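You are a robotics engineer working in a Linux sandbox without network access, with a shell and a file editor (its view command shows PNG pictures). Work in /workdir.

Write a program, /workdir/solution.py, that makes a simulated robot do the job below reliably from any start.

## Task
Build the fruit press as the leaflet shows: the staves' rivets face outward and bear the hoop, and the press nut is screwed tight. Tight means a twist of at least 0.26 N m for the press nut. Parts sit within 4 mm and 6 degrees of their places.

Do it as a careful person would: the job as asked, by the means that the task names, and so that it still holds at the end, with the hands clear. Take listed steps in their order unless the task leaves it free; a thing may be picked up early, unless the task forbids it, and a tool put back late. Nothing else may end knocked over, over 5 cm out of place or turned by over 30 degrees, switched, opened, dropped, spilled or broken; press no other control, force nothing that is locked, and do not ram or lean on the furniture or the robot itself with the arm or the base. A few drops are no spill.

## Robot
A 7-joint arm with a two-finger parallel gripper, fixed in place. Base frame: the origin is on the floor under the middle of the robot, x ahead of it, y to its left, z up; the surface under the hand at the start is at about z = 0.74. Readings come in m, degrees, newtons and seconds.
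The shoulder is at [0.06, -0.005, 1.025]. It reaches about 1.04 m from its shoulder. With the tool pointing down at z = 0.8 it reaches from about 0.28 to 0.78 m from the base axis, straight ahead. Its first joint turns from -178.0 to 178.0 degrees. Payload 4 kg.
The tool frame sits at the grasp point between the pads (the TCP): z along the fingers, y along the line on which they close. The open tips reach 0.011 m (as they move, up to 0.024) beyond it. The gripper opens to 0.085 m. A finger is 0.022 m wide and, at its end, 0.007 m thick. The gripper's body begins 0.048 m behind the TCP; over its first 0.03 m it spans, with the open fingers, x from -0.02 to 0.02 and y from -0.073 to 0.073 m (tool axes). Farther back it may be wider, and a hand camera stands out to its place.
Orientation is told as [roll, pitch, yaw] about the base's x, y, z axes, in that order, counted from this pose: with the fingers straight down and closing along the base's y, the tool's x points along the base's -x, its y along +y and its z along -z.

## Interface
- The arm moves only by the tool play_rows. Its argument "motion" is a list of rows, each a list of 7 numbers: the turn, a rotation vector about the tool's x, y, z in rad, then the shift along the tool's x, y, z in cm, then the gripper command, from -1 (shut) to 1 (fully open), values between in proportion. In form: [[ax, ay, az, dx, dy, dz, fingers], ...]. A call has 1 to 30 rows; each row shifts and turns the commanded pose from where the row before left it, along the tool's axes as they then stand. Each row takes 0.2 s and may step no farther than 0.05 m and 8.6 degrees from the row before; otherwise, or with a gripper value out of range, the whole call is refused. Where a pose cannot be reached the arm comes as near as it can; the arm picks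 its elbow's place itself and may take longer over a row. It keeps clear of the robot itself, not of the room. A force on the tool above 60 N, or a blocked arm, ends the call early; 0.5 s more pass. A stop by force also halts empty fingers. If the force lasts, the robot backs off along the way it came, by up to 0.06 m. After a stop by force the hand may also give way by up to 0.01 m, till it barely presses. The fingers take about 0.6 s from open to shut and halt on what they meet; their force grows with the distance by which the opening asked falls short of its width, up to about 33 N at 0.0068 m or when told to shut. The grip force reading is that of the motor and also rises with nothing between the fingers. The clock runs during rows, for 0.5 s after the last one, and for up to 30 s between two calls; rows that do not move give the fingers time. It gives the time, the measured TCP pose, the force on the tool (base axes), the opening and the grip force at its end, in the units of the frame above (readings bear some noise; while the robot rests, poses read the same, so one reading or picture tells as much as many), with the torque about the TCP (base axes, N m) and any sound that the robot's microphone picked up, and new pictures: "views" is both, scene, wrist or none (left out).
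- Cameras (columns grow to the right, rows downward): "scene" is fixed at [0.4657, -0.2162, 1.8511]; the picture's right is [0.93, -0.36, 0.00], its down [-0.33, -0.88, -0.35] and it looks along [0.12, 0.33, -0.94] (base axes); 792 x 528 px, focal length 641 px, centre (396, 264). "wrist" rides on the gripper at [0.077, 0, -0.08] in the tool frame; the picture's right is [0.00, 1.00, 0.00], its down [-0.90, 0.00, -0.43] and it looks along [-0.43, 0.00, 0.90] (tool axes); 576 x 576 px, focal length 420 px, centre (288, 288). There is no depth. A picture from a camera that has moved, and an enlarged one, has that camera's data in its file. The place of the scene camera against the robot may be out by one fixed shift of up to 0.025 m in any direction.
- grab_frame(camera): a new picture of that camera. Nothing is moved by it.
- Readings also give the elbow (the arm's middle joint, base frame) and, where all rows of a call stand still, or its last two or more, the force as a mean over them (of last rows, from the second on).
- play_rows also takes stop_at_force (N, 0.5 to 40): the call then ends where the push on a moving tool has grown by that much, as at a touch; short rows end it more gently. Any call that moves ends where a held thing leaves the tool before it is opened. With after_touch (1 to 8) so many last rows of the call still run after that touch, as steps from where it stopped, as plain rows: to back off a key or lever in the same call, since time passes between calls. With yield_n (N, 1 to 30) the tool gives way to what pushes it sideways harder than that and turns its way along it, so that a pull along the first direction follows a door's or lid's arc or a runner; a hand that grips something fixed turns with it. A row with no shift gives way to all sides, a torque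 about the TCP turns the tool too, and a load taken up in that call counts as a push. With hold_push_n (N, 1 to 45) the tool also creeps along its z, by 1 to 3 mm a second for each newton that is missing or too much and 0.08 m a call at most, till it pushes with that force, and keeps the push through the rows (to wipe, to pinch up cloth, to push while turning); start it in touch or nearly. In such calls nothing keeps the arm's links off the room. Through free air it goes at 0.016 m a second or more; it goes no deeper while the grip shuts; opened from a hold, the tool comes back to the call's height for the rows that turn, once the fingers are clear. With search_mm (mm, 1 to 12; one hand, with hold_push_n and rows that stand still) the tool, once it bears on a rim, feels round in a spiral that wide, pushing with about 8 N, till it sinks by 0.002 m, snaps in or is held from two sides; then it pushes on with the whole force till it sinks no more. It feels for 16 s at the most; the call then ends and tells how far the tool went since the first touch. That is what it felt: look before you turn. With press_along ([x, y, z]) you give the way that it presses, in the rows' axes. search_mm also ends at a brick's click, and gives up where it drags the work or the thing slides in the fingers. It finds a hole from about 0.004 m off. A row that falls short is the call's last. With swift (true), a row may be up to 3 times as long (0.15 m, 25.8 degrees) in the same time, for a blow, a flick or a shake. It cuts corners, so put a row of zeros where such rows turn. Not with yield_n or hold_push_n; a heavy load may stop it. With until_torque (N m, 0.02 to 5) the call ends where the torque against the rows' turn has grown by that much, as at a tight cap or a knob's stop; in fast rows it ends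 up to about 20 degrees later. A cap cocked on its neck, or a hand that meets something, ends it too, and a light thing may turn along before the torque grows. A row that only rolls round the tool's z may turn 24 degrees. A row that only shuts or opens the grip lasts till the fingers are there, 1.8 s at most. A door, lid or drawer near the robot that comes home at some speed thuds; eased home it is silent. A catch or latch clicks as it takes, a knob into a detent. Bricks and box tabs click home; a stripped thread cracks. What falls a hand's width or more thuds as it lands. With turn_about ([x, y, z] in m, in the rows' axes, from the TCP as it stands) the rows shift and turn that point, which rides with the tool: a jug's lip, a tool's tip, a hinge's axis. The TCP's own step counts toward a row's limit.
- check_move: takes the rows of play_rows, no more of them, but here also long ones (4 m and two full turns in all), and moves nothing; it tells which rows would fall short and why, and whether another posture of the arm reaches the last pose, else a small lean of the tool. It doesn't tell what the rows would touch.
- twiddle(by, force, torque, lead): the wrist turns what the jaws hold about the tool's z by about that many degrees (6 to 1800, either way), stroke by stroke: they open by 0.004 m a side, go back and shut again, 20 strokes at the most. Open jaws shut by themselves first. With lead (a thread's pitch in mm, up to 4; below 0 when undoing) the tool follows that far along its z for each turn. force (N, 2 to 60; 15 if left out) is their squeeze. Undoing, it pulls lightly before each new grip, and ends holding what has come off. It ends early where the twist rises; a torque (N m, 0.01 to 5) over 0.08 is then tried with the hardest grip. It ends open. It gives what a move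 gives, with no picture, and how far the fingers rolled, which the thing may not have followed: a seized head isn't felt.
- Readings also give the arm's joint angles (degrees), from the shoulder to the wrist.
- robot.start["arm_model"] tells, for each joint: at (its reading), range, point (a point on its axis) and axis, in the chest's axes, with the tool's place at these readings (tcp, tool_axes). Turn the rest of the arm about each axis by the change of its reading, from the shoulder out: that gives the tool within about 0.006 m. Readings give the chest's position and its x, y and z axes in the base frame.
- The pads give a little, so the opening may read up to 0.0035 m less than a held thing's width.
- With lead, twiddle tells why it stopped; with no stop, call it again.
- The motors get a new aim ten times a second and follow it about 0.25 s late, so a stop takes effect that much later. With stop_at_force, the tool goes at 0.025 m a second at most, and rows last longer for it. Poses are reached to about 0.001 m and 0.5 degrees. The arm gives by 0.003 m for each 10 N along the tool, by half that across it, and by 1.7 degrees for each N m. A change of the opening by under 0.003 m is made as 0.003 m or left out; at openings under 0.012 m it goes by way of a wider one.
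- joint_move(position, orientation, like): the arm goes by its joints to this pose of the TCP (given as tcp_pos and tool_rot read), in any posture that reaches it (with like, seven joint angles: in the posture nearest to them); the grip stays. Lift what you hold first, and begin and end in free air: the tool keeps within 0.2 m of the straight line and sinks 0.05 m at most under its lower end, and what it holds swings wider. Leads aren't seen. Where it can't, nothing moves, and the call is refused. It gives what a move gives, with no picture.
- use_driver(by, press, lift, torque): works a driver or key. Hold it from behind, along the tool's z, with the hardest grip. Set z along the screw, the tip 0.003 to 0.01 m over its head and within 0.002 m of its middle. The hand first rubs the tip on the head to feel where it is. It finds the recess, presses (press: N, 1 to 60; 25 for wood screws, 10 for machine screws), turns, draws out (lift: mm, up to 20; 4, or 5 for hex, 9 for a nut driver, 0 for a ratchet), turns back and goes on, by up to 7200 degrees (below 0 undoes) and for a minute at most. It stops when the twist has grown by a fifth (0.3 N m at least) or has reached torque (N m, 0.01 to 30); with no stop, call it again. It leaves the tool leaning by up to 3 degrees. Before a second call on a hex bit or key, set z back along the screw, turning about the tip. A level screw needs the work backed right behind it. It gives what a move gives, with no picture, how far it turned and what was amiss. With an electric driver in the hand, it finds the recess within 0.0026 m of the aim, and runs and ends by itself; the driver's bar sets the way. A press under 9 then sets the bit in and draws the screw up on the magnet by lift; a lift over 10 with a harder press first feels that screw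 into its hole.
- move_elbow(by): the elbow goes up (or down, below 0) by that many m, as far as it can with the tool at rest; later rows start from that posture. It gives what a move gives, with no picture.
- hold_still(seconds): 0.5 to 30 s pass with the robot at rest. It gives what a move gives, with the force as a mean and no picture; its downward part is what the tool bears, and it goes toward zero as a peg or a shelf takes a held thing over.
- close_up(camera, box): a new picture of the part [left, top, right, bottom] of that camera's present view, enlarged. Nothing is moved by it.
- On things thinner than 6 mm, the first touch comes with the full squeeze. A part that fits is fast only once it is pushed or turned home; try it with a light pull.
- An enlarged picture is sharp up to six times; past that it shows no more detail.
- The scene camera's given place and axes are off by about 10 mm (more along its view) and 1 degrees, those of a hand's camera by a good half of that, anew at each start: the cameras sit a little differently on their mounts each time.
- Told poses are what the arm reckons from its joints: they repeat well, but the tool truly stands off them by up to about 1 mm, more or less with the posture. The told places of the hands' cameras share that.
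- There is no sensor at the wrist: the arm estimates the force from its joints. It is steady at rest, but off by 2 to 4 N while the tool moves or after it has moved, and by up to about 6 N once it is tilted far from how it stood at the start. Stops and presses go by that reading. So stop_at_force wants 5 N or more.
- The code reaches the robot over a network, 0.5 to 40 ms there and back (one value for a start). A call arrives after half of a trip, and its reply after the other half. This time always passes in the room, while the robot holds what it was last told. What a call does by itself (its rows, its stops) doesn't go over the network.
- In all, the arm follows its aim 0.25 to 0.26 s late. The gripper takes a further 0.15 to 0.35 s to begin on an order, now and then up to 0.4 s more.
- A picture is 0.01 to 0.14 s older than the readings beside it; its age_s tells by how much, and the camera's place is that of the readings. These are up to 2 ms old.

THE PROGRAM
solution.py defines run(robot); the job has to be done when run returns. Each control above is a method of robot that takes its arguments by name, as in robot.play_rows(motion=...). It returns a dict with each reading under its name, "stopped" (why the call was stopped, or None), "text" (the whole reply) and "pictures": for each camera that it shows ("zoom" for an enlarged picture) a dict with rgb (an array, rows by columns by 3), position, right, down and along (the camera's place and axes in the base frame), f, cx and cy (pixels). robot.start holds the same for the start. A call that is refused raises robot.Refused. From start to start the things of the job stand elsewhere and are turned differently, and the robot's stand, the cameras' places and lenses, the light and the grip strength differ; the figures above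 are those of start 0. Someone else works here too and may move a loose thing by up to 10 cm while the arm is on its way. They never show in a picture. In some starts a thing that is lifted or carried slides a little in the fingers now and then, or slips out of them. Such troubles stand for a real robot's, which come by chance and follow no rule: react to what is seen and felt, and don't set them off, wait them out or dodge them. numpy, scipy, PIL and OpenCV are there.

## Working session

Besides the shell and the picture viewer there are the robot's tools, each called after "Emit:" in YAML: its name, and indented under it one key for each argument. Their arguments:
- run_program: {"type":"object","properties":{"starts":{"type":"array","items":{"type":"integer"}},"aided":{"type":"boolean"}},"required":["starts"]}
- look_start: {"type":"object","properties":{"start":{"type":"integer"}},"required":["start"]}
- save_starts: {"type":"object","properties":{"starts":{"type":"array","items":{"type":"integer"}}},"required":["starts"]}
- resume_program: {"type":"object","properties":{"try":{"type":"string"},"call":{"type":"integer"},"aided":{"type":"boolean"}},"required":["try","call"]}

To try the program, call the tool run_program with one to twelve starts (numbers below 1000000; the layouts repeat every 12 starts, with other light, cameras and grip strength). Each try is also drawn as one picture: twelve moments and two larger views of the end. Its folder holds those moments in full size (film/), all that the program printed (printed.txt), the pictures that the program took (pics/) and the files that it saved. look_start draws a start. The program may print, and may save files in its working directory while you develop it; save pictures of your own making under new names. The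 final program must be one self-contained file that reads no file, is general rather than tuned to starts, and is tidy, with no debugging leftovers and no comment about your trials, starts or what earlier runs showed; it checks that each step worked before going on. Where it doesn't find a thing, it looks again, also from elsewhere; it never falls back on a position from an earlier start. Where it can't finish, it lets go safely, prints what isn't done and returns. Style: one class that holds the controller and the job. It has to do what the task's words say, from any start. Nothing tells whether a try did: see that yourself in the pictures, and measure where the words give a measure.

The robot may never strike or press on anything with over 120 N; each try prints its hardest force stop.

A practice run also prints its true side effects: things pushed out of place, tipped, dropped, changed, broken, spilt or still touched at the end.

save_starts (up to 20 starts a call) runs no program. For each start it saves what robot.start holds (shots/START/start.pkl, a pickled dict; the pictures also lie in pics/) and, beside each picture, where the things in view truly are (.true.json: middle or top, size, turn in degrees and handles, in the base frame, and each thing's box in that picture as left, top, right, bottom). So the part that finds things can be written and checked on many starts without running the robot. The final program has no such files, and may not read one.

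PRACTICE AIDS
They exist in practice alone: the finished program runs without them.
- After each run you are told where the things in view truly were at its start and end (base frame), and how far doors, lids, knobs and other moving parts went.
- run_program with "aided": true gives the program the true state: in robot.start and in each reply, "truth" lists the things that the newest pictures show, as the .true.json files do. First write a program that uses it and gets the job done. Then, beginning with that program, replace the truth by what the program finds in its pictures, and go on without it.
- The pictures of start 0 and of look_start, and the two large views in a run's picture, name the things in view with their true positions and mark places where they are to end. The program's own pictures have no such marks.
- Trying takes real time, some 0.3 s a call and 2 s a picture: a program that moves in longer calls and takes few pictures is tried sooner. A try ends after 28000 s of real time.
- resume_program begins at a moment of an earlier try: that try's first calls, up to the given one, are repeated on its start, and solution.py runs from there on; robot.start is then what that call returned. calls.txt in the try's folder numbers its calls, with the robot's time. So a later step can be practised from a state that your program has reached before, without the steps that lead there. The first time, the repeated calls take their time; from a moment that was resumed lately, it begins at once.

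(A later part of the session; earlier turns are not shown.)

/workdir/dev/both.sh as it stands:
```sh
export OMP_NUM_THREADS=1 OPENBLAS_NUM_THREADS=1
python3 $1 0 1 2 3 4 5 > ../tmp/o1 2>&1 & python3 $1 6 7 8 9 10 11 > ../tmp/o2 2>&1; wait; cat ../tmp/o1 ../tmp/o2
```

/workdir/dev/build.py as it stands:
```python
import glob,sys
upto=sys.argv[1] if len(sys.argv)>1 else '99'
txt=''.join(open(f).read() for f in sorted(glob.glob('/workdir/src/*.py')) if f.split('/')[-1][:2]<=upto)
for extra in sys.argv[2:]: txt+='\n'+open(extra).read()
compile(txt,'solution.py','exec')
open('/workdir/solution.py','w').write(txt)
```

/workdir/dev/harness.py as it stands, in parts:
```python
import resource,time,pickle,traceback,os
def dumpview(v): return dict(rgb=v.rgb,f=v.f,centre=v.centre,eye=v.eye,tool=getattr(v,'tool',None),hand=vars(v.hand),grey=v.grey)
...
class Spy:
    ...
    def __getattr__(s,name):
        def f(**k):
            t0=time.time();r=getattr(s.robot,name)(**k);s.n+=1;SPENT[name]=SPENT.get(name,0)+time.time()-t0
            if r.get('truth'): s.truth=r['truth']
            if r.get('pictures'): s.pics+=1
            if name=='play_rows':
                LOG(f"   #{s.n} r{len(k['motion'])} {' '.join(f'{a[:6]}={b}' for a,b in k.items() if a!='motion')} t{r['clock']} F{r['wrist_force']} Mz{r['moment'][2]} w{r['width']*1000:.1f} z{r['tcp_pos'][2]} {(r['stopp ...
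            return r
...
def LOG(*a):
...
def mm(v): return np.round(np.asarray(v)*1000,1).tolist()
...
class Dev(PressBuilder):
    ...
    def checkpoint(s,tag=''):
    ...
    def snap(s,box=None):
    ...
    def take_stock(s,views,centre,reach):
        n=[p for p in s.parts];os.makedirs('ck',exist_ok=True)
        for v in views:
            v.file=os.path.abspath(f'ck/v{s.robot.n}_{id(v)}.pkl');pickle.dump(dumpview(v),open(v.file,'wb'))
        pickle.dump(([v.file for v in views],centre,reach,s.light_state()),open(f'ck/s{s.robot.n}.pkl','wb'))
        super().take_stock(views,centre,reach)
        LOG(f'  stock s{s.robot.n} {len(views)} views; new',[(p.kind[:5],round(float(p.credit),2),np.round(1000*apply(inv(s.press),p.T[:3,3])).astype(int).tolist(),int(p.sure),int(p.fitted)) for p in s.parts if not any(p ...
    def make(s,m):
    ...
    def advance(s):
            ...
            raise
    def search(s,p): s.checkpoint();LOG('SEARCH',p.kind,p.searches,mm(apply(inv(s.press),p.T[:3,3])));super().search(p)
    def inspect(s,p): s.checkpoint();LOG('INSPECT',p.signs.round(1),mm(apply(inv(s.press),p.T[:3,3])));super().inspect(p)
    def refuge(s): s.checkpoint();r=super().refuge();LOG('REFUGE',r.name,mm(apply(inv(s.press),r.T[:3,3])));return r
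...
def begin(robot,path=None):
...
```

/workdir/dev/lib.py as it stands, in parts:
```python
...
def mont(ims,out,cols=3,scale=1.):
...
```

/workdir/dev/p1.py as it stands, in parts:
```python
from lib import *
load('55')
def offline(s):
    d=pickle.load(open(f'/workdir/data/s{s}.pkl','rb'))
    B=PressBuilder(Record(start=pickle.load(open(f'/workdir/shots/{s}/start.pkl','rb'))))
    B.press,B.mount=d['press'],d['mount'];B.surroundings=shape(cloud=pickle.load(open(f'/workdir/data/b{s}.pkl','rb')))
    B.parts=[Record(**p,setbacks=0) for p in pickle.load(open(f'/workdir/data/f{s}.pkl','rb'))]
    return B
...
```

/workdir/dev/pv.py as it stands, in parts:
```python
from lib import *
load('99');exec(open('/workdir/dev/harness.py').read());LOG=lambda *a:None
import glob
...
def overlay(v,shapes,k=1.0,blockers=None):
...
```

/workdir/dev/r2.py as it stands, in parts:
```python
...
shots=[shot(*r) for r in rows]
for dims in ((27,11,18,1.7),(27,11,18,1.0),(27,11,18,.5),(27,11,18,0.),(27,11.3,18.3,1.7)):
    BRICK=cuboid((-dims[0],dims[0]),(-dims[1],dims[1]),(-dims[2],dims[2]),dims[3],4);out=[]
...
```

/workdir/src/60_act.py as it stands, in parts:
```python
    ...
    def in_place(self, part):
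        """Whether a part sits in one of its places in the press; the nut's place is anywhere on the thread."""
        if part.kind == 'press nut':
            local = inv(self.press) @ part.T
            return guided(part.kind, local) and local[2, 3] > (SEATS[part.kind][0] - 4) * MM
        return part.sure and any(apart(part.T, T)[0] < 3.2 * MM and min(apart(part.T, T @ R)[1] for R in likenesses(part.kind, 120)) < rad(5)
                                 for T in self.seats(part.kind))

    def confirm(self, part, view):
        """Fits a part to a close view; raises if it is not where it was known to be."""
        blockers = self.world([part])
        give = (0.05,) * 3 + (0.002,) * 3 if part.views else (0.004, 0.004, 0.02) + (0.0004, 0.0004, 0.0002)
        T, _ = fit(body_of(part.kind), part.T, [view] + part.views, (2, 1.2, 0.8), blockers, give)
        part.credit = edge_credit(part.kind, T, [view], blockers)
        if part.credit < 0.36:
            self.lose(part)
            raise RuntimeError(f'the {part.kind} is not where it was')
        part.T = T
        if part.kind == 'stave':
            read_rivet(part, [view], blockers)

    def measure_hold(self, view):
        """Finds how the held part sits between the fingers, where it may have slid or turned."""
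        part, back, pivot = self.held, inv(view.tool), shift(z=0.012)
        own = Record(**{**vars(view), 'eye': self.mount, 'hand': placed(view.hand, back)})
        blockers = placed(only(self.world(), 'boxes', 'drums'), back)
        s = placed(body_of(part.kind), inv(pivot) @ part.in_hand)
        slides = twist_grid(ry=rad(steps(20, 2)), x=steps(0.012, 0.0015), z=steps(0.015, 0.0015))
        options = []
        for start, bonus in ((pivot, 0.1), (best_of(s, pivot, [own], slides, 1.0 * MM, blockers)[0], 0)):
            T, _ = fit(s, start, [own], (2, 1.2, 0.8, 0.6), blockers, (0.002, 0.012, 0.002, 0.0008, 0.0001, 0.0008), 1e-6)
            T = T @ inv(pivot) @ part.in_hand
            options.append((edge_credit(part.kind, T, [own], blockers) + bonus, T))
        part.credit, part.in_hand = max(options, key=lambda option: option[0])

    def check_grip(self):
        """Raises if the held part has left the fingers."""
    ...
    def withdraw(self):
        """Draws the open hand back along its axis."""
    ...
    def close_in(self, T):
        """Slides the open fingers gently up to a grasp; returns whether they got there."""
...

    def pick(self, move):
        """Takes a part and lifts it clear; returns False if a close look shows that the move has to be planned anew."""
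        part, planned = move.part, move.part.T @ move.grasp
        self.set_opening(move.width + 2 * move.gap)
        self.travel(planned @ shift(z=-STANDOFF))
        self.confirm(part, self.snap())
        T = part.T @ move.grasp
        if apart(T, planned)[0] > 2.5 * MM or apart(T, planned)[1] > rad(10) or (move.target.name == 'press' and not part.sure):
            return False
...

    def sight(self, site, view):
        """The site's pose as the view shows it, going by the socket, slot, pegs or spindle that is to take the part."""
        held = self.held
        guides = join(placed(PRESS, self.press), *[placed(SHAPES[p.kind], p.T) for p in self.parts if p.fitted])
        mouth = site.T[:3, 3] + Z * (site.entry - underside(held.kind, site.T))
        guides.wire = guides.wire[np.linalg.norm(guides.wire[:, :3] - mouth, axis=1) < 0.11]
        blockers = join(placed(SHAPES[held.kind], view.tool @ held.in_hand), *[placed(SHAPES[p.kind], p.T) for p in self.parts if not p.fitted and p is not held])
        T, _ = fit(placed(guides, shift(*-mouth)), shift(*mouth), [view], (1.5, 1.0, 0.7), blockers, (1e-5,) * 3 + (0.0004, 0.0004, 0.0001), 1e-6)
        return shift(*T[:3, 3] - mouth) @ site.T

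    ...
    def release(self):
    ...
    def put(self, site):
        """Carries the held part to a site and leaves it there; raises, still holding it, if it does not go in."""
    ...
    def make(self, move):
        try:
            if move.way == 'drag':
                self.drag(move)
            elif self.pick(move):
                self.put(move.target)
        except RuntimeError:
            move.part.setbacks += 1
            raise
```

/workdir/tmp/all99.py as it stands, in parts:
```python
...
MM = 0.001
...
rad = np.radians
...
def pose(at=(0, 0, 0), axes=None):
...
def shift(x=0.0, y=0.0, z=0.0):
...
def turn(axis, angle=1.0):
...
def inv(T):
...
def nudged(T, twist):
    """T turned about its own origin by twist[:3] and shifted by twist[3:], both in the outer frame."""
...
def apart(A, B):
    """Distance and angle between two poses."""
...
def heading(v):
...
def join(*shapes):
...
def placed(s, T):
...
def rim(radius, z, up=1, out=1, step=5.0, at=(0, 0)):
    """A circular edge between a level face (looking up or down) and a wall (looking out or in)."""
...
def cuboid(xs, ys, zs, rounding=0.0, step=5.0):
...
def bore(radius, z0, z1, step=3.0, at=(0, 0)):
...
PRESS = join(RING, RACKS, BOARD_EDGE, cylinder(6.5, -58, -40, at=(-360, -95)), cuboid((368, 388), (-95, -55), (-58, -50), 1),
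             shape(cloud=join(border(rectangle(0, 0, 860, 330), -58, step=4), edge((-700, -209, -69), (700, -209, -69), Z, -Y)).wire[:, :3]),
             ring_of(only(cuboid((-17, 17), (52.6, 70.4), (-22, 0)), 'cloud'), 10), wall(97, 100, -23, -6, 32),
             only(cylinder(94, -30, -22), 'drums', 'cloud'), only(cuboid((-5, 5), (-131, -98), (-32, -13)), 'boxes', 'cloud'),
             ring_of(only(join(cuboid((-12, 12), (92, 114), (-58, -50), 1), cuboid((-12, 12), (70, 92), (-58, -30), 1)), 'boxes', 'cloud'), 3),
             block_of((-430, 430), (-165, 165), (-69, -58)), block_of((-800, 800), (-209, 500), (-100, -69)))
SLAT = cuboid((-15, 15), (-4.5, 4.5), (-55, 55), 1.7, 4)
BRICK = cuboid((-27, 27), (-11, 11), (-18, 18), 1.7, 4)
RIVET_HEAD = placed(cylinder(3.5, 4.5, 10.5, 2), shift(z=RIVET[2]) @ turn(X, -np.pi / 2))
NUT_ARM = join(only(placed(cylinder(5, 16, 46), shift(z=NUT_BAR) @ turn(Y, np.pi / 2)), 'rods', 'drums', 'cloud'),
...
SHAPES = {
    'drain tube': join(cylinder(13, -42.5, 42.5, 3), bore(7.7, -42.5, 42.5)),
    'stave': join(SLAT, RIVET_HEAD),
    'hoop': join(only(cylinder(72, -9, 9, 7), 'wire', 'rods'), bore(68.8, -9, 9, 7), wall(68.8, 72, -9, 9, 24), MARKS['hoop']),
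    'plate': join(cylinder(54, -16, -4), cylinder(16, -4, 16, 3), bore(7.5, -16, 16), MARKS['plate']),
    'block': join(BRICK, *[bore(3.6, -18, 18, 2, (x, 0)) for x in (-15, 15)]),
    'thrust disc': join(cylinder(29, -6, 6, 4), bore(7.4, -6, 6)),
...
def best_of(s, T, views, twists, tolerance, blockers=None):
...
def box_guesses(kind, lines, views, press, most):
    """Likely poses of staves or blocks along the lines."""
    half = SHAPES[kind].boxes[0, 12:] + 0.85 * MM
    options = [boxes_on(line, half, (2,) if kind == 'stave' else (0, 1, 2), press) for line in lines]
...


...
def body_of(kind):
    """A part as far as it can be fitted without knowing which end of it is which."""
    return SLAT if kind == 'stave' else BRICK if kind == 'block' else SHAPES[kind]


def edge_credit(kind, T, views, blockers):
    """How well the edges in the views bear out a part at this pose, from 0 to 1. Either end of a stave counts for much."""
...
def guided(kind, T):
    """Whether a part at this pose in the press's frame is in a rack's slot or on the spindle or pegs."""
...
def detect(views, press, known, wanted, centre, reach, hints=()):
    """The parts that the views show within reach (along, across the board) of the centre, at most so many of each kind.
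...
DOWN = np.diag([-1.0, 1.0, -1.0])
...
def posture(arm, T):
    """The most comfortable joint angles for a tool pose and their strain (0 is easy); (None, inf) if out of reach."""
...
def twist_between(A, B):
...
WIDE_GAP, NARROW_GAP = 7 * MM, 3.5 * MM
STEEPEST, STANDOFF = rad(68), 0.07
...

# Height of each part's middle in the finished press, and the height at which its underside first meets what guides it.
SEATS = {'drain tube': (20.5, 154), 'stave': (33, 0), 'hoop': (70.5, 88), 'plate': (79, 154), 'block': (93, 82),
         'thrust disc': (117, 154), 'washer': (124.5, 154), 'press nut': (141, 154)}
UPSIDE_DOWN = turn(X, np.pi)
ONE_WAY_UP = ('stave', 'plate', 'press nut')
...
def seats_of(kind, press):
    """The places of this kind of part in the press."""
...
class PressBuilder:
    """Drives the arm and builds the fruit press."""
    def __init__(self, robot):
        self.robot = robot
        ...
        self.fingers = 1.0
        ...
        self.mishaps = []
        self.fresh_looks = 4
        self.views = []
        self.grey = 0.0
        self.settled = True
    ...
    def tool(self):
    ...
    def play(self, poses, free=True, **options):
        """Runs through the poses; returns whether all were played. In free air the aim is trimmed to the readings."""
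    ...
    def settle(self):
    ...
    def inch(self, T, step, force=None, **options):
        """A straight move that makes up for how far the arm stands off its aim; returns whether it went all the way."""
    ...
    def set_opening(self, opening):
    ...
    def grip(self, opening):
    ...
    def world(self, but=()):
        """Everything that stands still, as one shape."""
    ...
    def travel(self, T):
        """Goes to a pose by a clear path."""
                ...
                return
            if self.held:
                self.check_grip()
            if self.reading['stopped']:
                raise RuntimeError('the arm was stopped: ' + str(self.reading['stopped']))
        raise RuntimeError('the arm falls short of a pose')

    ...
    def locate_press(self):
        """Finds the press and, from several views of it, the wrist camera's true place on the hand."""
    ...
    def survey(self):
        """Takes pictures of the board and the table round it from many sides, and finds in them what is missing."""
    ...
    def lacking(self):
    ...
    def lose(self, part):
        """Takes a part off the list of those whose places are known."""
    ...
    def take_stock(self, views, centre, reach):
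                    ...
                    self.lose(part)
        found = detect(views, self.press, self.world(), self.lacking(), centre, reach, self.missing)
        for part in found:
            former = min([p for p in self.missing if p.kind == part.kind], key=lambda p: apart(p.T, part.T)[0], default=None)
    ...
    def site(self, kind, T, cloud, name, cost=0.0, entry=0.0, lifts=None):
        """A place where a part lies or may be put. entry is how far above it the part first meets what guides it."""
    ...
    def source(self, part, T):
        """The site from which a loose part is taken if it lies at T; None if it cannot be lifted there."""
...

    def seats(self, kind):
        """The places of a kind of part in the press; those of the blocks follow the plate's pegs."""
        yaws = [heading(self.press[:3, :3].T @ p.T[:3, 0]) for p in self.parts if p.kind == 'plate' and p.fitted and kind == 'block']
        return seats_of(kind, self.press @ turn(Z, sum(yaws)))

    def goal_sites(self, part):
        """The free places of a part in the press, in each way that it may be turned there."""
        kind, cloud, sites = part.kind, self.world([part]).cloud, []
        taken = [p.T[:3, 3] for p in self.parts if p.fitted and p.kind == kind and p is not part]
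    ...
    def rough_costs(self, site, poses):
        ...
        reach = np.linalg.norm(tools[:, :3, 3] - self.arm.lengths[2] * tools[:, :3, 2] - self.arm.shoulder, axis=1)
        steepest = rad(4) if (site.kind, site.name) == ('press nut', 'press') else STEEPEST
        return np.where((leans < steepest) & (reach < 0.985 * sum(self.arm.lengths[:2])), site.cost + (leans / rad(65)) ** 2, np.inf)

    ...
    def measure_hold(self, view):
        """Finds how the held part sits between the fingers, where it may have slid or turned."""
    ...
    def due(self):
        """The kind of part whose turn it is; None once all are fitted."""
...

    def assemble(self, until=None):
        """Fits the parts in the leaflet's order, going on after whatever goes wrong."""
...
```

View /workdir/tmp/pv.png

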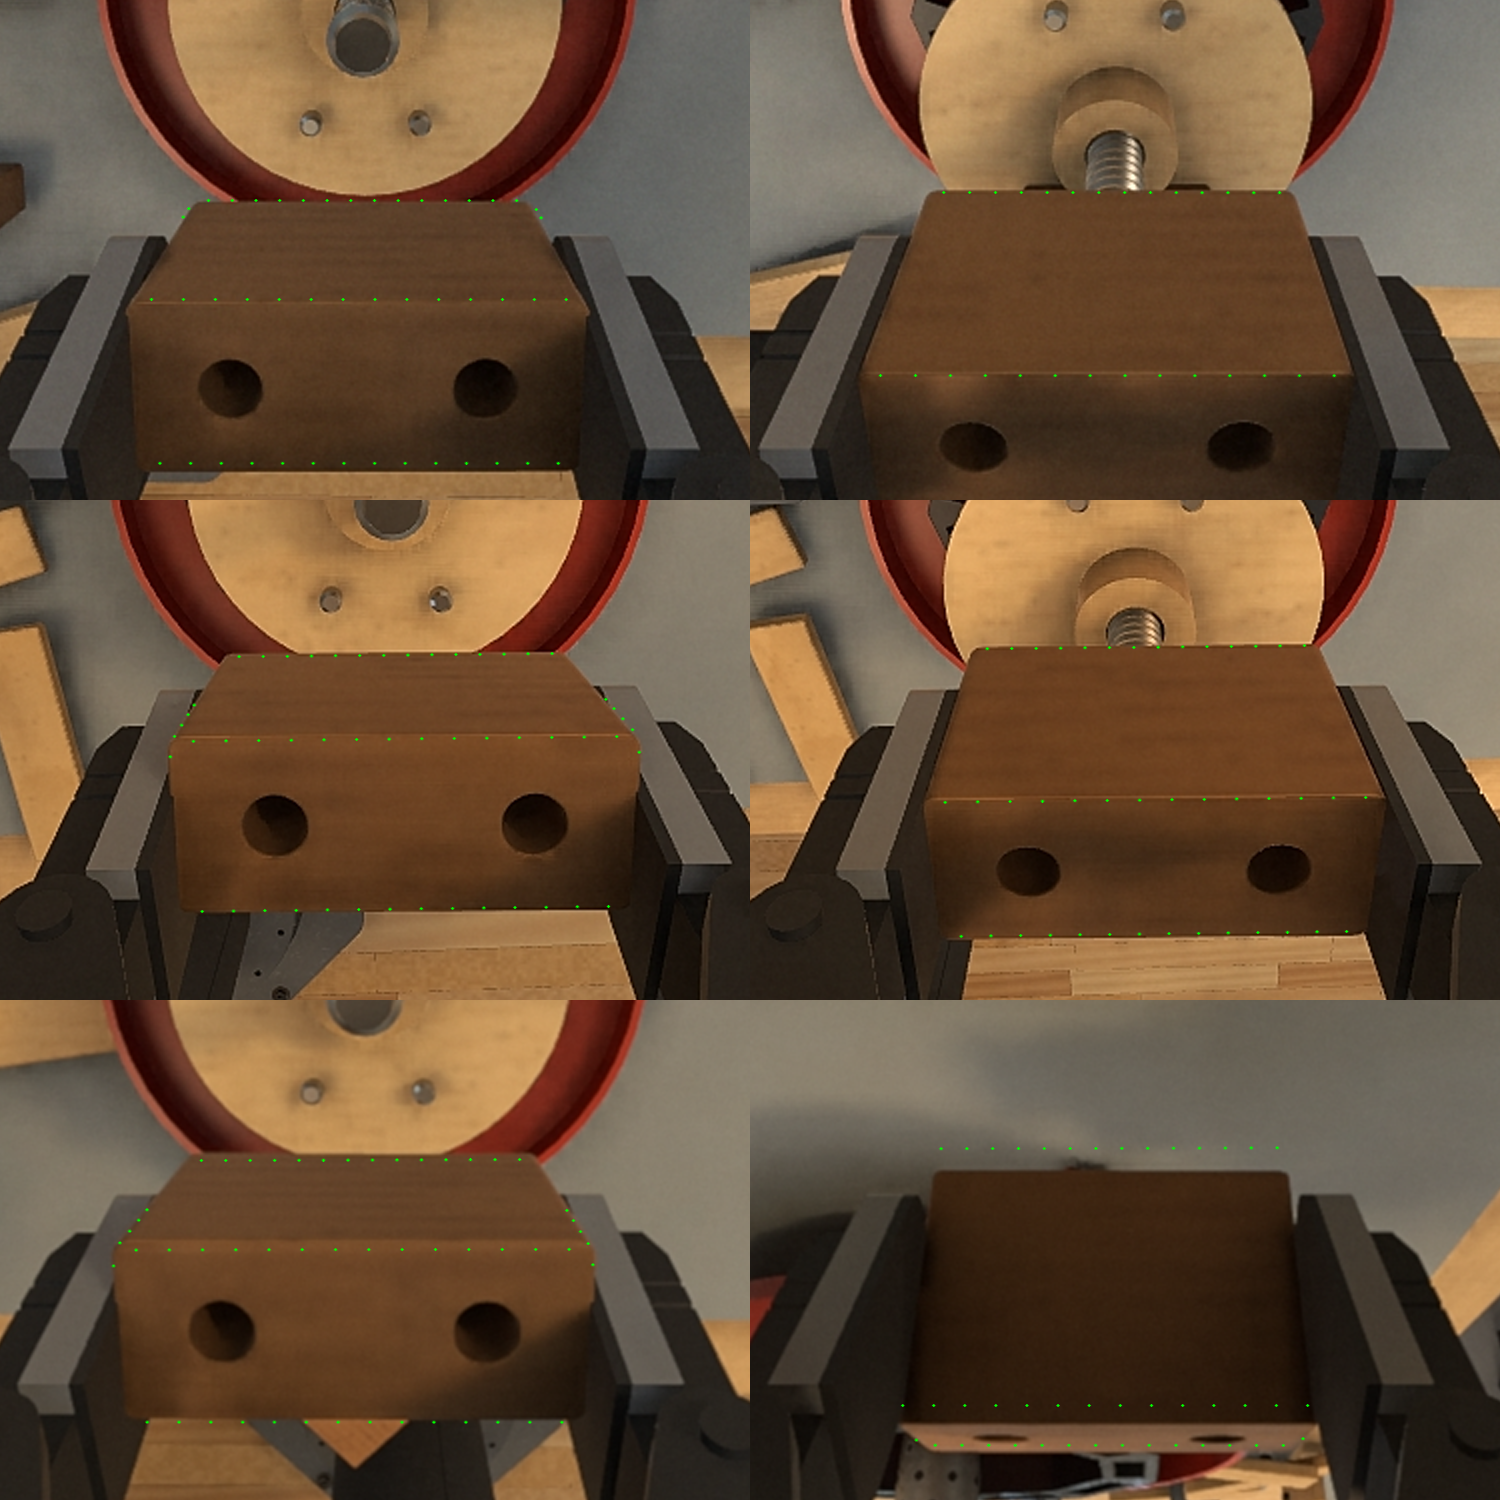

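```bash
cd /workdir/dev; python3 - <<'EOF'
t=open('r2.py').read()
t=t[:t.index('for dims in')]+'''
import pv
for dims in ((27,11,18,1.7,0),(27,11,18,1.0,0),(27,11,18,.5,0),(27,11,18,1.7,3.6),(27,11,18,1.,3.6),(27,11,18,.5,3.6),(27,11,18,1.,3.4),(27,11,18,1.,3.8)):
    S=cuboid((-dims[0],dims[0]),(-dims[1],dims[1]),(-dims[2],dims[2]),dims[3],4);out=[]
    if dims[4]: S=join(S, *[bore(dims[4], -18, 18, 1.5, (x, 0)) for x in (-15, 15)])
    pv.BRICK=S
    for v,B in shots:
        T=B.held.in_hand.copy()
        for _ in range(4): PressBuilder.measure_hold(B,v)
        t=twist_between(T,B.held.in_hand);out.append([np.degrees(t[1]),t[3]*1e3,t[5]*1e3,B.held.credit]);B.held.fit=B.held.in_hand;B.held.in_hand=T
    print(dims,np.median(out,0).round(2),np.percentile(out,[20,80],axis=0).round(1).tolist(),np.round(out[5],1))
    if dims==(27,11,18,1.,3.6):
        mont([overlay(v,[placed(S,v.tool@B.held.fit)],2.)[500:1000,200:950] for v,B in shots[:6]],'/workdir/tmp/pv.png',2)
'''
open('r2.py','w').write(t)
EOF
python3 r2.py
```

```text
(27, 11, 18, 1.7, 0) [ 0.77  1.09 -1.15  0.83] [[-0.1, 0.3, -1.8, 0.8], [1.5, 1.4, -0.1, 0.9]] [13.6 -9.5 10.4  0.8]
(27, 11, 18, 1.0, 0) [ 0.55  0.17 -0.39  0.83] [[0.0, -0.2, -0.6, 0.8], [0.8, 0.4, 0.1, 0.9]] [ 2.7 -1.6 -0.2  0.7]
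(27, 11, 18, 0.5, 0) [ 0.12 -0.38  0.46  0.84] [[-0.2, -0.8, -0.3, 0.8], [0.3, 0.1, 0.8, 0.9]] [ 2.6 -1.1 -0.4  0.7]
(27, 11, 18, 1.7, 3.6) [ 0.6  -0.04  0.45  0.88] [[0.4, -0.4, -0.1, 0.9], [0.8, 0.5, 0.7, 0.9]] [12.3 -9.4 10.1  0.9]
(27, 11, 18, 1.0, 3.6) [ 0.01  0.2  -0.17  0.92] [[-0.4, -0.1, -0.6, 0.9], [0.2, 0.4, 0.3, 0.9]] [12.3 -9.9 10.5  0.9]
(27, 11, 18, 0.5, 3.6) [ 0.   -0.45  0.44  0.93] [[-0.3, -0.7, -0.0, 0.9], [0.1, 0.0, 0.8, 0.9]] [ 12.3 -10.1  10.7   0.9]
(27, 11, 18, 1.0, 3.4) [-0.21  0.34 -0.36  0.91] [[-0.4, 0.0, -0.8, 0.9], [-0.1, 0.7, 0.1, 0.9]] [12.3 -9.9 10.5  0.9]
(27, 11, 18, 1.0, 3.8) [ 0.38  0.18 -0.04  0.9 ] [[-0.3, -0.3, -0.5, 0.9], [0.6, 0.3, 0.3, 0.9]] [12.3 -9.9 10.5  0.9]
```

View /workdir/tmp/pv.png

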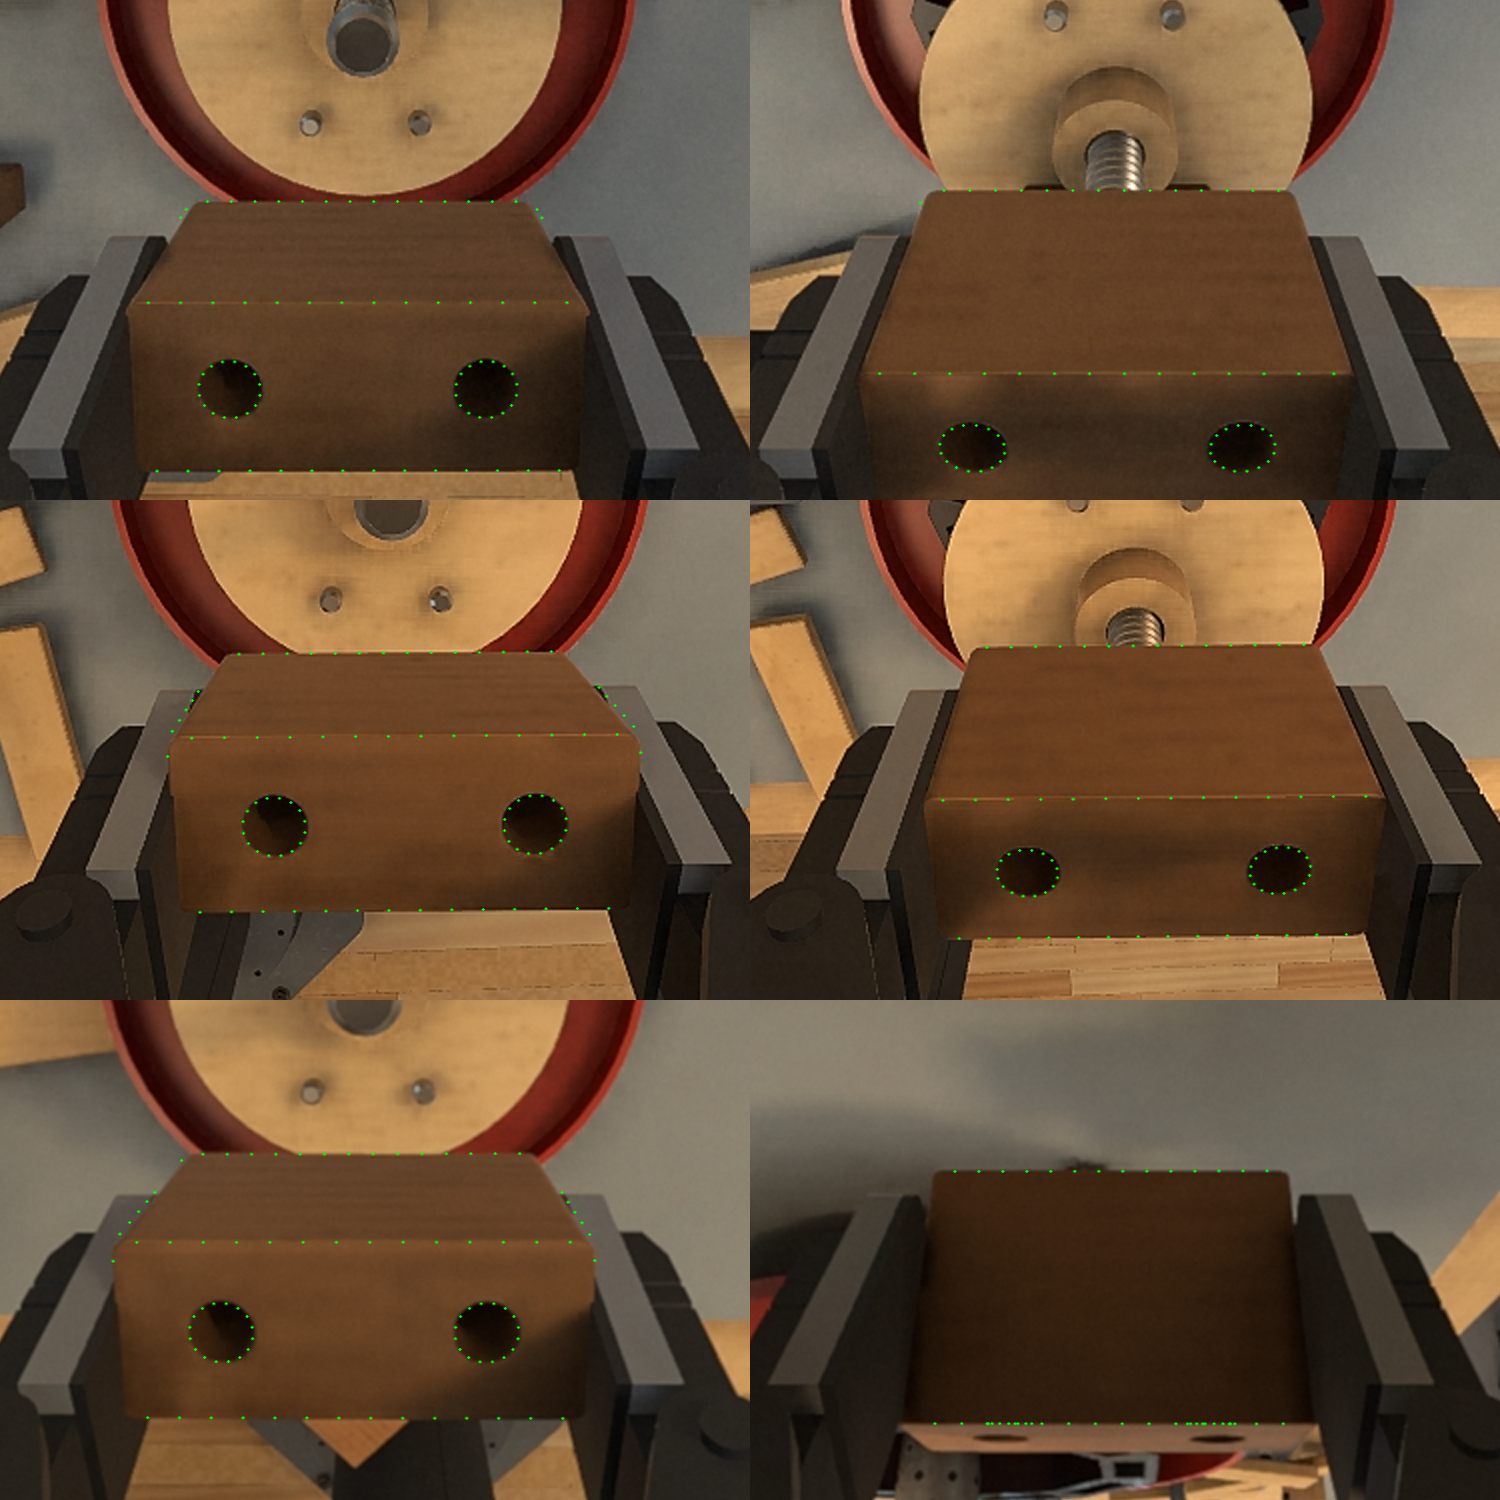

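```bash
cd /workdir; cat > dev/ed.py <<'EOF'
def sub(f,a,b):
    f='/workdir/'+(f if '/' in f else [g for g in __import__('glob').glob('src/*.py',root_dir='/workdir') if g[4:].startswith(f)][0])
    t=open(f).read();assert t.count(a)==1,(f,t.count(a),a);open(f,'w').write(t.replace(a,b))
def cut(f,a,b,new):
    f='/workdir/'+(f if '/' in f else [g for g in __import__('glob').glob('src/*.py',root_dir='/workdir') if g[4:].startswith(f)][0])
    t=open(f).read();assert t.count(a)==1,(f,t.count(a),a);i=t.index(a);j=t.index(b,i+1) if b else len(t);open(f,'w').write(t[:i]+new+t[j:])
EOF
cd dev; python3 - <<'EOF'
from ed import *
sub('25',"BRICK = cuboid((-27, 27), (-11, 11), (-18, 18), 1.7, 4)\n","")
sub('25',"join(BRICK, *[bore(3.6, -18, 18, 2, (x, 0)) for x in (-15, 15)]),","join(cuboid((-27, 27), (-11, 11), (-18, 18), 0.9, 4), *[rim(3.6, up * 18, up, 0, 1.5, (x, 0)) for x in (-15, 15) for up in (-1, 1)]),")
sub('36',"return SLAT if kind == 'stave' else BRICK if kind == 'block' else SHAPES[kind]","return SLAT if kind == 'stave' else SHAPES[kind]")
sub('36',"half = SHAPES[kind].boxes[0, 12:] + 0.85 * MM","half = SHAPES[kind].boxes[0, 12:] + 0.7 * MM")
sub('45',"'press nut': (141, 154)}\n","'press nut': (152.7, 154)}\nTIGHT_NUT = 141 * MM\nTIGHT_TWIST = 0.75\n")
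sub('45',"# Height of each part's middle in the finished press, and","# Height of each part's middle when it is set down in the press (the nut on the start of the thread), and")
sub('55',"""        steepest = rad(4) if (site.kind, site.name) == ('press nut', 'press') else STEEPEST
        return np.where((leans < steepest)""","""        return np.where((leans < STEEPEST)""")
cut('55',"    def seats(self, kind):","    def goal_sites",'''    def seats(self, kind):
        """The places of a kind of part in the press; those of the blocks follow the plate's pegs."""
        base = self.press
        for plate in (p for p in self.parts if p.kind == 'plate' and p.fitted and kind == 'block'):
            base = pose((*plate.T[:2, 3], self.press[2, 3])) @ turn(Z, heading(plate.T[:3, 0]))
        return seats_of(kind, base)

''')
sub('60',"return guided(part.kind, local) and local[2, 3] > (SEATS[part.kind][0] - 4) * MM","return guided(part.kind, local) and TIGHT_NUT - 4 * MM < local[2, 3] < (SEATS[part.kind][0] + 4) * MM")
sub('60',"""        give = (0.05,) * 3 + (0.002,) * 3 if part.views else (0.004, 0.004, 0.02) + (0.0004, 0.0004, 0.0002)
""","""        in_press = np.linalg.norm((part.T - self.press)[:2, 3]) < 0.07
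        give = (0.05,) * 3 + (0.002,) * 3 if part.views else (0.004, 0.004, 0.02) + ((3e-4, 3e-4, 6e-4) if in_press else (8e-4, 8e-4, 2e-4))
""")
sub('60',"""        for start, bonus in ((pivot, 0.1), (best_of(s, pivot, [own], slides, 1.0 * MM, blockers)[0], 0)):
""","""        for start, doubt in ((pivot, 0), (best_of(s, pivot, [own], slides, 1.0 * MM, blockers)[0], 0.08)):
""")
sub('60',"options.append((edge_credit(part.kind, T, [own], blockers) + bonus, T))","options.append((edge_credit(part.kind, T, [own], blockers) - doubt - 5 * apart(T, part.in_hand)[0], T))")
cut('60',"    def pick(self, move):","    def sight",'''    def take(self, move):
        """Closes the fingers on a part; returns False if a close look shows that the move has to be planned anew."""
        part, planned, sure = move.part, move.part.T @ move.grasp, move.part.sure
        self.set_opening(move.width + 2 * move.gap)
        self.travel(planned @ shift(z=-STANDOFF))
        self.confirm(part, self.snap())
        T = part.T @ move.grasp
        if apart(T, planned)[0] > 2.5 * MM or apart(T, planned)[1] > rad(10) or sure > part.sure:
            return False
        self.mishaps.append(T)
        if not self.close_in(T):
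            self.withdraw()
            self.lose(part)
            raise RuntimeError(f'the fingers met something on their way to the {part.kind}')
        off = twist_between(np.eye(4), inv(T) @ self.tool)
        self.grip(0)
        part.firm = move.way == 'firm'
        if not (move.width - 4.5 * MM if part.firm else 0) < self.reading['width'] - 1.5 * MM * (move.width < 6 * MM or not part.firm) < move.width + 2.5 * MM:
            self.grip(move.width + 2 * move.gap)
            self.withdraw()
            self.lose(part)
            raise RuntimeError(f'the fingers did not close on the {part.kind} as they should')
        self.mishaps.pop()
        self.held, part.views, part.fitted, part.width = part, [], False, move.width if part.firm else 8 * MM
        part.in_hand = inv(move.grasp @ nudged(np.eye(4), off * (0, 1, 0, 1, 0, 1)))
        return True

    def lift(self, source):
        start = self.tool
        for lift, step, force in zip(source.lifts, (0.004, 0.012), (20, None)):
            self.inch(shift(*lift) @ start, step, force)
            self.check_grip()

''')
sub('60',"""        if not (move.width - 4.5 * MM if part.firm else 0) < self.reading['width'] - 1.5 * MM * (move.width < 6 * MM or not part.firm) < move.width + 2.5 * MM:
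""","""        if not max(1.5 * MM, part.firm * (move.width - 4.5 * MM)) < self.reading['width'] < move.width + 2.5 * MM:
""")
sub('60',"""            elif self.pick(move):
                self.put""","""            elif self.take(move):
                self.lift(move.source)
                self.put""")
sub('60',"""        guides = join(placed(PRESS, self.press), *[placed(SHAPES[p.kind], p.T) for p in self.parts if p.fitted])
""","""        guides = join(placed(PRESS, self.press), *[placed(SHAPES[p.kind], p.T) for p in self.parts if p.fitted])
        if (held.kind, site.name) == ('block', 'press'):
            guides.wire = join(*[placed(SHAPES[p.kind], p.T) for p in self.parts if p.kind == 'plate']).wire
""")
open('/workdir/src/60_act.py','a').write('''
    def nut_grasp(self, nut):
        """The upright grasp across the nut's bar from which the wrist can turn clockwise the farthest."""
        grasps = [turn(Z, angle) @ pose(0.016 * Z, DOWN) for angle in (0, np.pi)]
        rolls = [-np.inf if q is None else q[6] for q, _ in (posture(self.arm, nut.T @ grasp) for grasp in grasps)]
        return Record(part=nut, grasp=grasps[np.argmax(rolls)], width=32 * MM, gap=WIDE_GAP, way='firm')

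    def wind(self, angle, rows, **options):
        """Turns the held nut clockwise; returns whether it went all the way."""
        start = self.tool
        self.play([self.aim @ turn(Z, angle * (k + 1) / rows) for k in range(rows)], free=False, **options)
        return apart(start @ turn(Z, angle), self.tool)[1] < rad(4)

    def screw(self, nut):
        """Gives the nut up to half a turn, and notes when it has become tight."""
        nut.T = pose((*self.press[:2, 3], nut.T[2, 3])) @ turn(Z, heading(nut.T[:3, 0]))
        if not self.take(self.nut_grasp(nut)):
            return
        room = rad(self.reading['joint angles'][6] + 150)
        if not self.wind(np.clip(room, 0.5, np.pi), 30, hold_push_n=8, until_torque=0.55):
            for _ in range(10):
                self.settle()
                self.tight = self.reading['moment'][2] > TIGHT_TWIST
                if self.tight or not self.wind(rad(4), 2):
                    break
        self.check_grip()
        self.release()
        nut.fitted = self.in_place(nut)
''')
sub('50',"        self.fresh_looks = 4\n","        self.fresh_looks = 4\n        self.tight = False\n")
sub('50',"""        found = detect(views, self.press, self.world(), self.lacking(), centre, reach, self.missing)
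""","""        hints = self.missing + [Record(kind=p.kind, T=T) for p in self.missing if p.kind == self.due() != 'stave' for T in self.seats(p.kind)]
        found = detect(views, self.press, self.world(), self.lacking(), centre, reach, hints)
""")
sub('70',"""        if self.held:
            self.put(self.refuge())
""","""        if self.held:
            self.put(self.refuge())
        elif kind is None:
            self.screw(next(p for p in self.parts if p.kind == 'press nut'))
""")
cut('70',"    def assemble(",None,'''    def assemble(self):
        """Fits the parts in the leaflet's order and tightens the nut, going on after whatever goes wrong."""
        for _ in range(MOST_STEPS):
            try:
                if self.tight or not self.advance():
                    return
            except (RuntimeError, self.robot.Refused) as trouble:
                print('Setback:', trouble)
''')
sub('dev/harness.py',"        super().take_stock(views,centre,reach)\n","""        with open('/tmp/stock.lock','w') as lock:
            fcntl.flock(lock,fcntl.LOCK_EX);super().take_stock(views,centre,reach);ctypes.CDLL('libc.so.6').malloc_trim(0)
""")
sub('dev/harness.py',"import resource,","import fcntl,ctypes,resource,")
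sub('dev/harness.py',"    def search(s,p):","    def screw(s,n): s.checkpoint();LOG('SCREW',mm(n.T[2,3]-s.press[2,3]));super().screw(n)\n    def search(s,p):")
sub('dev/harness.py',"""            if name=='play_rows':""","""            if name=='hold_still' and abs(r['moment'][2])>.4: LOG('   hold Mz',r['moment'][2])
            if name=='play_rows':""")
EOF
cd ..; cat > dev/t2.py <<'EOF'
def run(robot):
    B=begin(robot);B.locate_press();B.survey();B.checkpoint('surveyed')
    B.assemble()
    B.checkpoint('end');print('due',B.due(),'tight',B.tight)
EOF
cat > dev/res.sh <<'EOF'
# res.sh RUN CALL [STEPS] [python to run first] : build a dev solution that resumes from a checkpoint
cd /workdir; d=$(ls -d runs/$1*); 
cat > tmp/t_res.py <<EOT
MOST_STEPS=${3:-110}
def run(robot):
    B=begin(robot,'/workdir/$d/ck/$2.pkl')
    $4
    B.assemble()
    B.checkpoint('end');print('due',B.due(),'tight',B.tight)
EOT
python3 dev/build.py 99 dev/harness.py tmp/t_res.py; echo $d
EOF
sh dev/res.sh 014_start7 232 30 "B.tight=False;Dev.due=lambda s:None if any(p.fitted and p.kind=='press nut' for p in s.parts) else 'press nut'"; cat dev/d5.py; cd dev; sed -i "s/^load('55')/load('99')/; s/Record(\*\*p,setbacks=0)/Record(**p,setbacks=0,signs=np.zeros(4))/" p1.py; (sh both.sh p1.py > ../tmp/p1.out 2>&1 &)
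```

```text
runs/014_start7
from lib import *
load('50')
for s in map(int,sys.argv[1:]):
    d=dataset(s);W=placed(PRESS,d.press);grey=board_tint(d.views,d.press)
    for v in d.views:v.grey=grey
    t=time.time();F=detect(d.views,d.press,W,COUNTS,apply(d.press,(0,.06,0)),(.62,.28));out=[]
    sc=make_view(d.scene,camera_pose(d.scene));sc.grey=board_tint([sc],d.press);back=backdrop(d.views+[sc],d.press)
    pickle.dump([{k:v for k,v in vars(p).items() if k!='views'} for p in F],open(f'/workdir/data/f{s}.pkl','wb'));pickle.dump(back.cloud,open(f'/workdir/data/b{s}.pkl','wb'))
    tr=truths(d)
    for p in F:
        c=apply(p.T,(0,.003,0)) if p.kind=='stave' else p.T[:3,3]
        e,th=min([(np.linalg.norm(c-c_),th) for k,c_,th in tr if k==p.kind]+[(1,None)],key=lambda x:x[0])
        if p.kind=='stave':
            dt=np.degrees(lean(p.T[:3,2]))-th['tilt']
            out.append(f'{p.credit:.2f}'+('' if p.sure else '?')+('' if e<.0022 and abs(dt)<2.5 else f'!!{e*1000:.0f}/{dt:.0f}'))
        elif e>.0025 and e!=1: out.append(f'{p.kind[:2]}!!{e*1000:.0f}')
    print(s,f'{time.time()-t:.0f}s',len(F),' '.join(out),flush=True)
```

Emit:
resume_program:
  try: "014_start7"
  call: 232
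  aided: true

```text
start 7: the program ran to its end; ended at 682 s after 177 calls; force stops 0; side effects: none; picture: runs/020_start7/film.png
truly, at the start (base frame, m): press stave middle [0.475, 0.503, 0.758], turned -120.0 degrees; press stave middle [0.288, 0.438, 0.757], turned -53.0 degrees; press stave middle [0.196, 0.679, 0.795], turned 38.0 degrees; press stave middle [0.257, 0.766, 0.795], turned 59.0 degrees; press stave middle [0.325, 0.63, 0.806], turned -23.0 degrees; press stave middle [0.13, 0.509, 0.795], turned 115.0 degrees; press stave middle [0.41, 0.591, 0.768], turned 140.0 degrees; press stave middle [0.483, 0.652, 0.754], turned -57.0 degrees; press stave middle [0.21, 0.468, 0.756], turned 82.0 degrees; press stave middle [0.52, 0.603, 0.752], turned 97.0 degrees; pressing block middle [0.156, 0.57, 0.769], turned -144.0 degrees; pressing block middle [0.44, 0.198, 0.766], turned 41.0 degrees; drain tube middle [0.265, 0.555, 0.793], turned 120.0 degrees; press hoop middle [0.745, 0.257, 0.76], turned -45.0 degrees; pressing plate middle [0.559, 0.144, 0.767], turned 135.0 degrees; thrust disc middle [0.638, 0.017, 0.757], turned -67.0 degrees
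truly, at the end (base frame, m): press stave middle [0.475, 0.503, 0.758], turned -120.0 degrees; press stave middle [0.289, 0.438, 0.757], turned -53.0 degrees; press stave middle [0.196, 0.679, 0.795], turned 38.0 degrees; press stave middle [0.257, 0.766, 0.795], turned 59.0 degrees; press stave middle [0.325, 0.63, 0.806], turned -23.0 degrees; press stave middle [0.13, 0.509, 0.795], turned 115.0 degrees; press stave middle [0.209, 0.468, 0.756], turned 82.0 degrees; press stave middle [0.52, 0.603, 0.752], turned 97.0 degrees; pressing block middle [0.5, 0.346, 0.902], turned -48.0 degrees; pressing block middle [0.547, 0.388, 0.902], turned 131.0 degrees; press hoop middle [0.745, 0.257, 0.76], turned -45.0 degrees; pressing plate middle [0.524, 0.367, 0.888], turned 132.0 degrees; thrust disc middle [0.524, 0.367, 0.926], turned 92.0 degrees; brass washer middle [0.524, 0.368, 0.933], turned -153.0 degrees; press nut middle [0.524, 0.368, 0.95], turned 92.0 degrees; press pan middle [0.517, 0.362, 0.857], turned -45.0 degrees
due press nut tight True
```

```bash
cd /workdir; ls; cat tmp/p1.out | tail -150; wc -l src/*
```

```text
data
dev
mont.py
pics
runs
shots
solution.py
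src
start0
tmp
0 31 71s #14 stave>rack c6.7 w30 g4 l25/60 4s | #10 stave>flat ROUGH c2.6 w42 g7 l0/0 16s
1 31 46s #12 stave>rack c4.2 w30 g7 l40/45 2s | #17 drag [28.  1.  0.] l20 8s | #17 stave>flat ROUGH c5.5 w32 g4 l35/35 2s
2 29 43s 
3 29 44s 
4 30 46s #12 stave>rack c4.1 w30 g7 l30/60 2s | #15 drag [-0.  7.  0.] l0 5s | #15 stave>flat ROUGH c4.6 w66 g7 l0/0 3s
5 30 50s #15 stave>flat c4.5 w30 g7 l50/41 4s | #11 stave>flat ROUGH c5.6 w30 g4 l35/35 4s | #17 stave>flat ROUGH c6.3 w70 g7 l35/35 3s
6 37 104s #10 stave>flat c4.5 w30 g4 l35/34 4s | #4 stave>flat ROUGH c1.5 w10 g7 l0/0 19s | #7 drag [-0. -7.  0.] l0 8s | #7 stave>flat c4.6 w30 g4 l26/26 5s
7 26 29s #8 stave>flat c4.6 w30 g4 l45/45 2s
8 27 36s #14 stave>flat ROUGH c3.4 w32 g7 l20/20 5s | #17 stave>flat ROUGH c5.2 w70 g7 l0/0 2s
9 30 48s #15 stave>flat ROUGH c2.7 w32 g7 l0/0 4s | #16 stave>flat ROUGH c3.2 w58 g7 l20/20 4s
10 28 37s #14 stave>flat ROUGH c3.6 w36 g4 l20/20 3s
11 29 45s #13 drag [-3.  6.  0.] l20 3s | #13 stave>flat c6.2 w30 g7 l42/45S 2s
    83 src/10_math.py
   102 src/20_shapes.py
   141 src/25_things.py
   204 src/30_vision.py
   123 src/32_search.py
    22 src/34_find.py
   368 src/36_parts.py
    92 src/40_arm.py
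   191 src/45_grasps.py
   328 src/50_class.py
   233 src/55_plan.py
   215 src/60_act.py
    52 src/70_job.py
  2154 total
```

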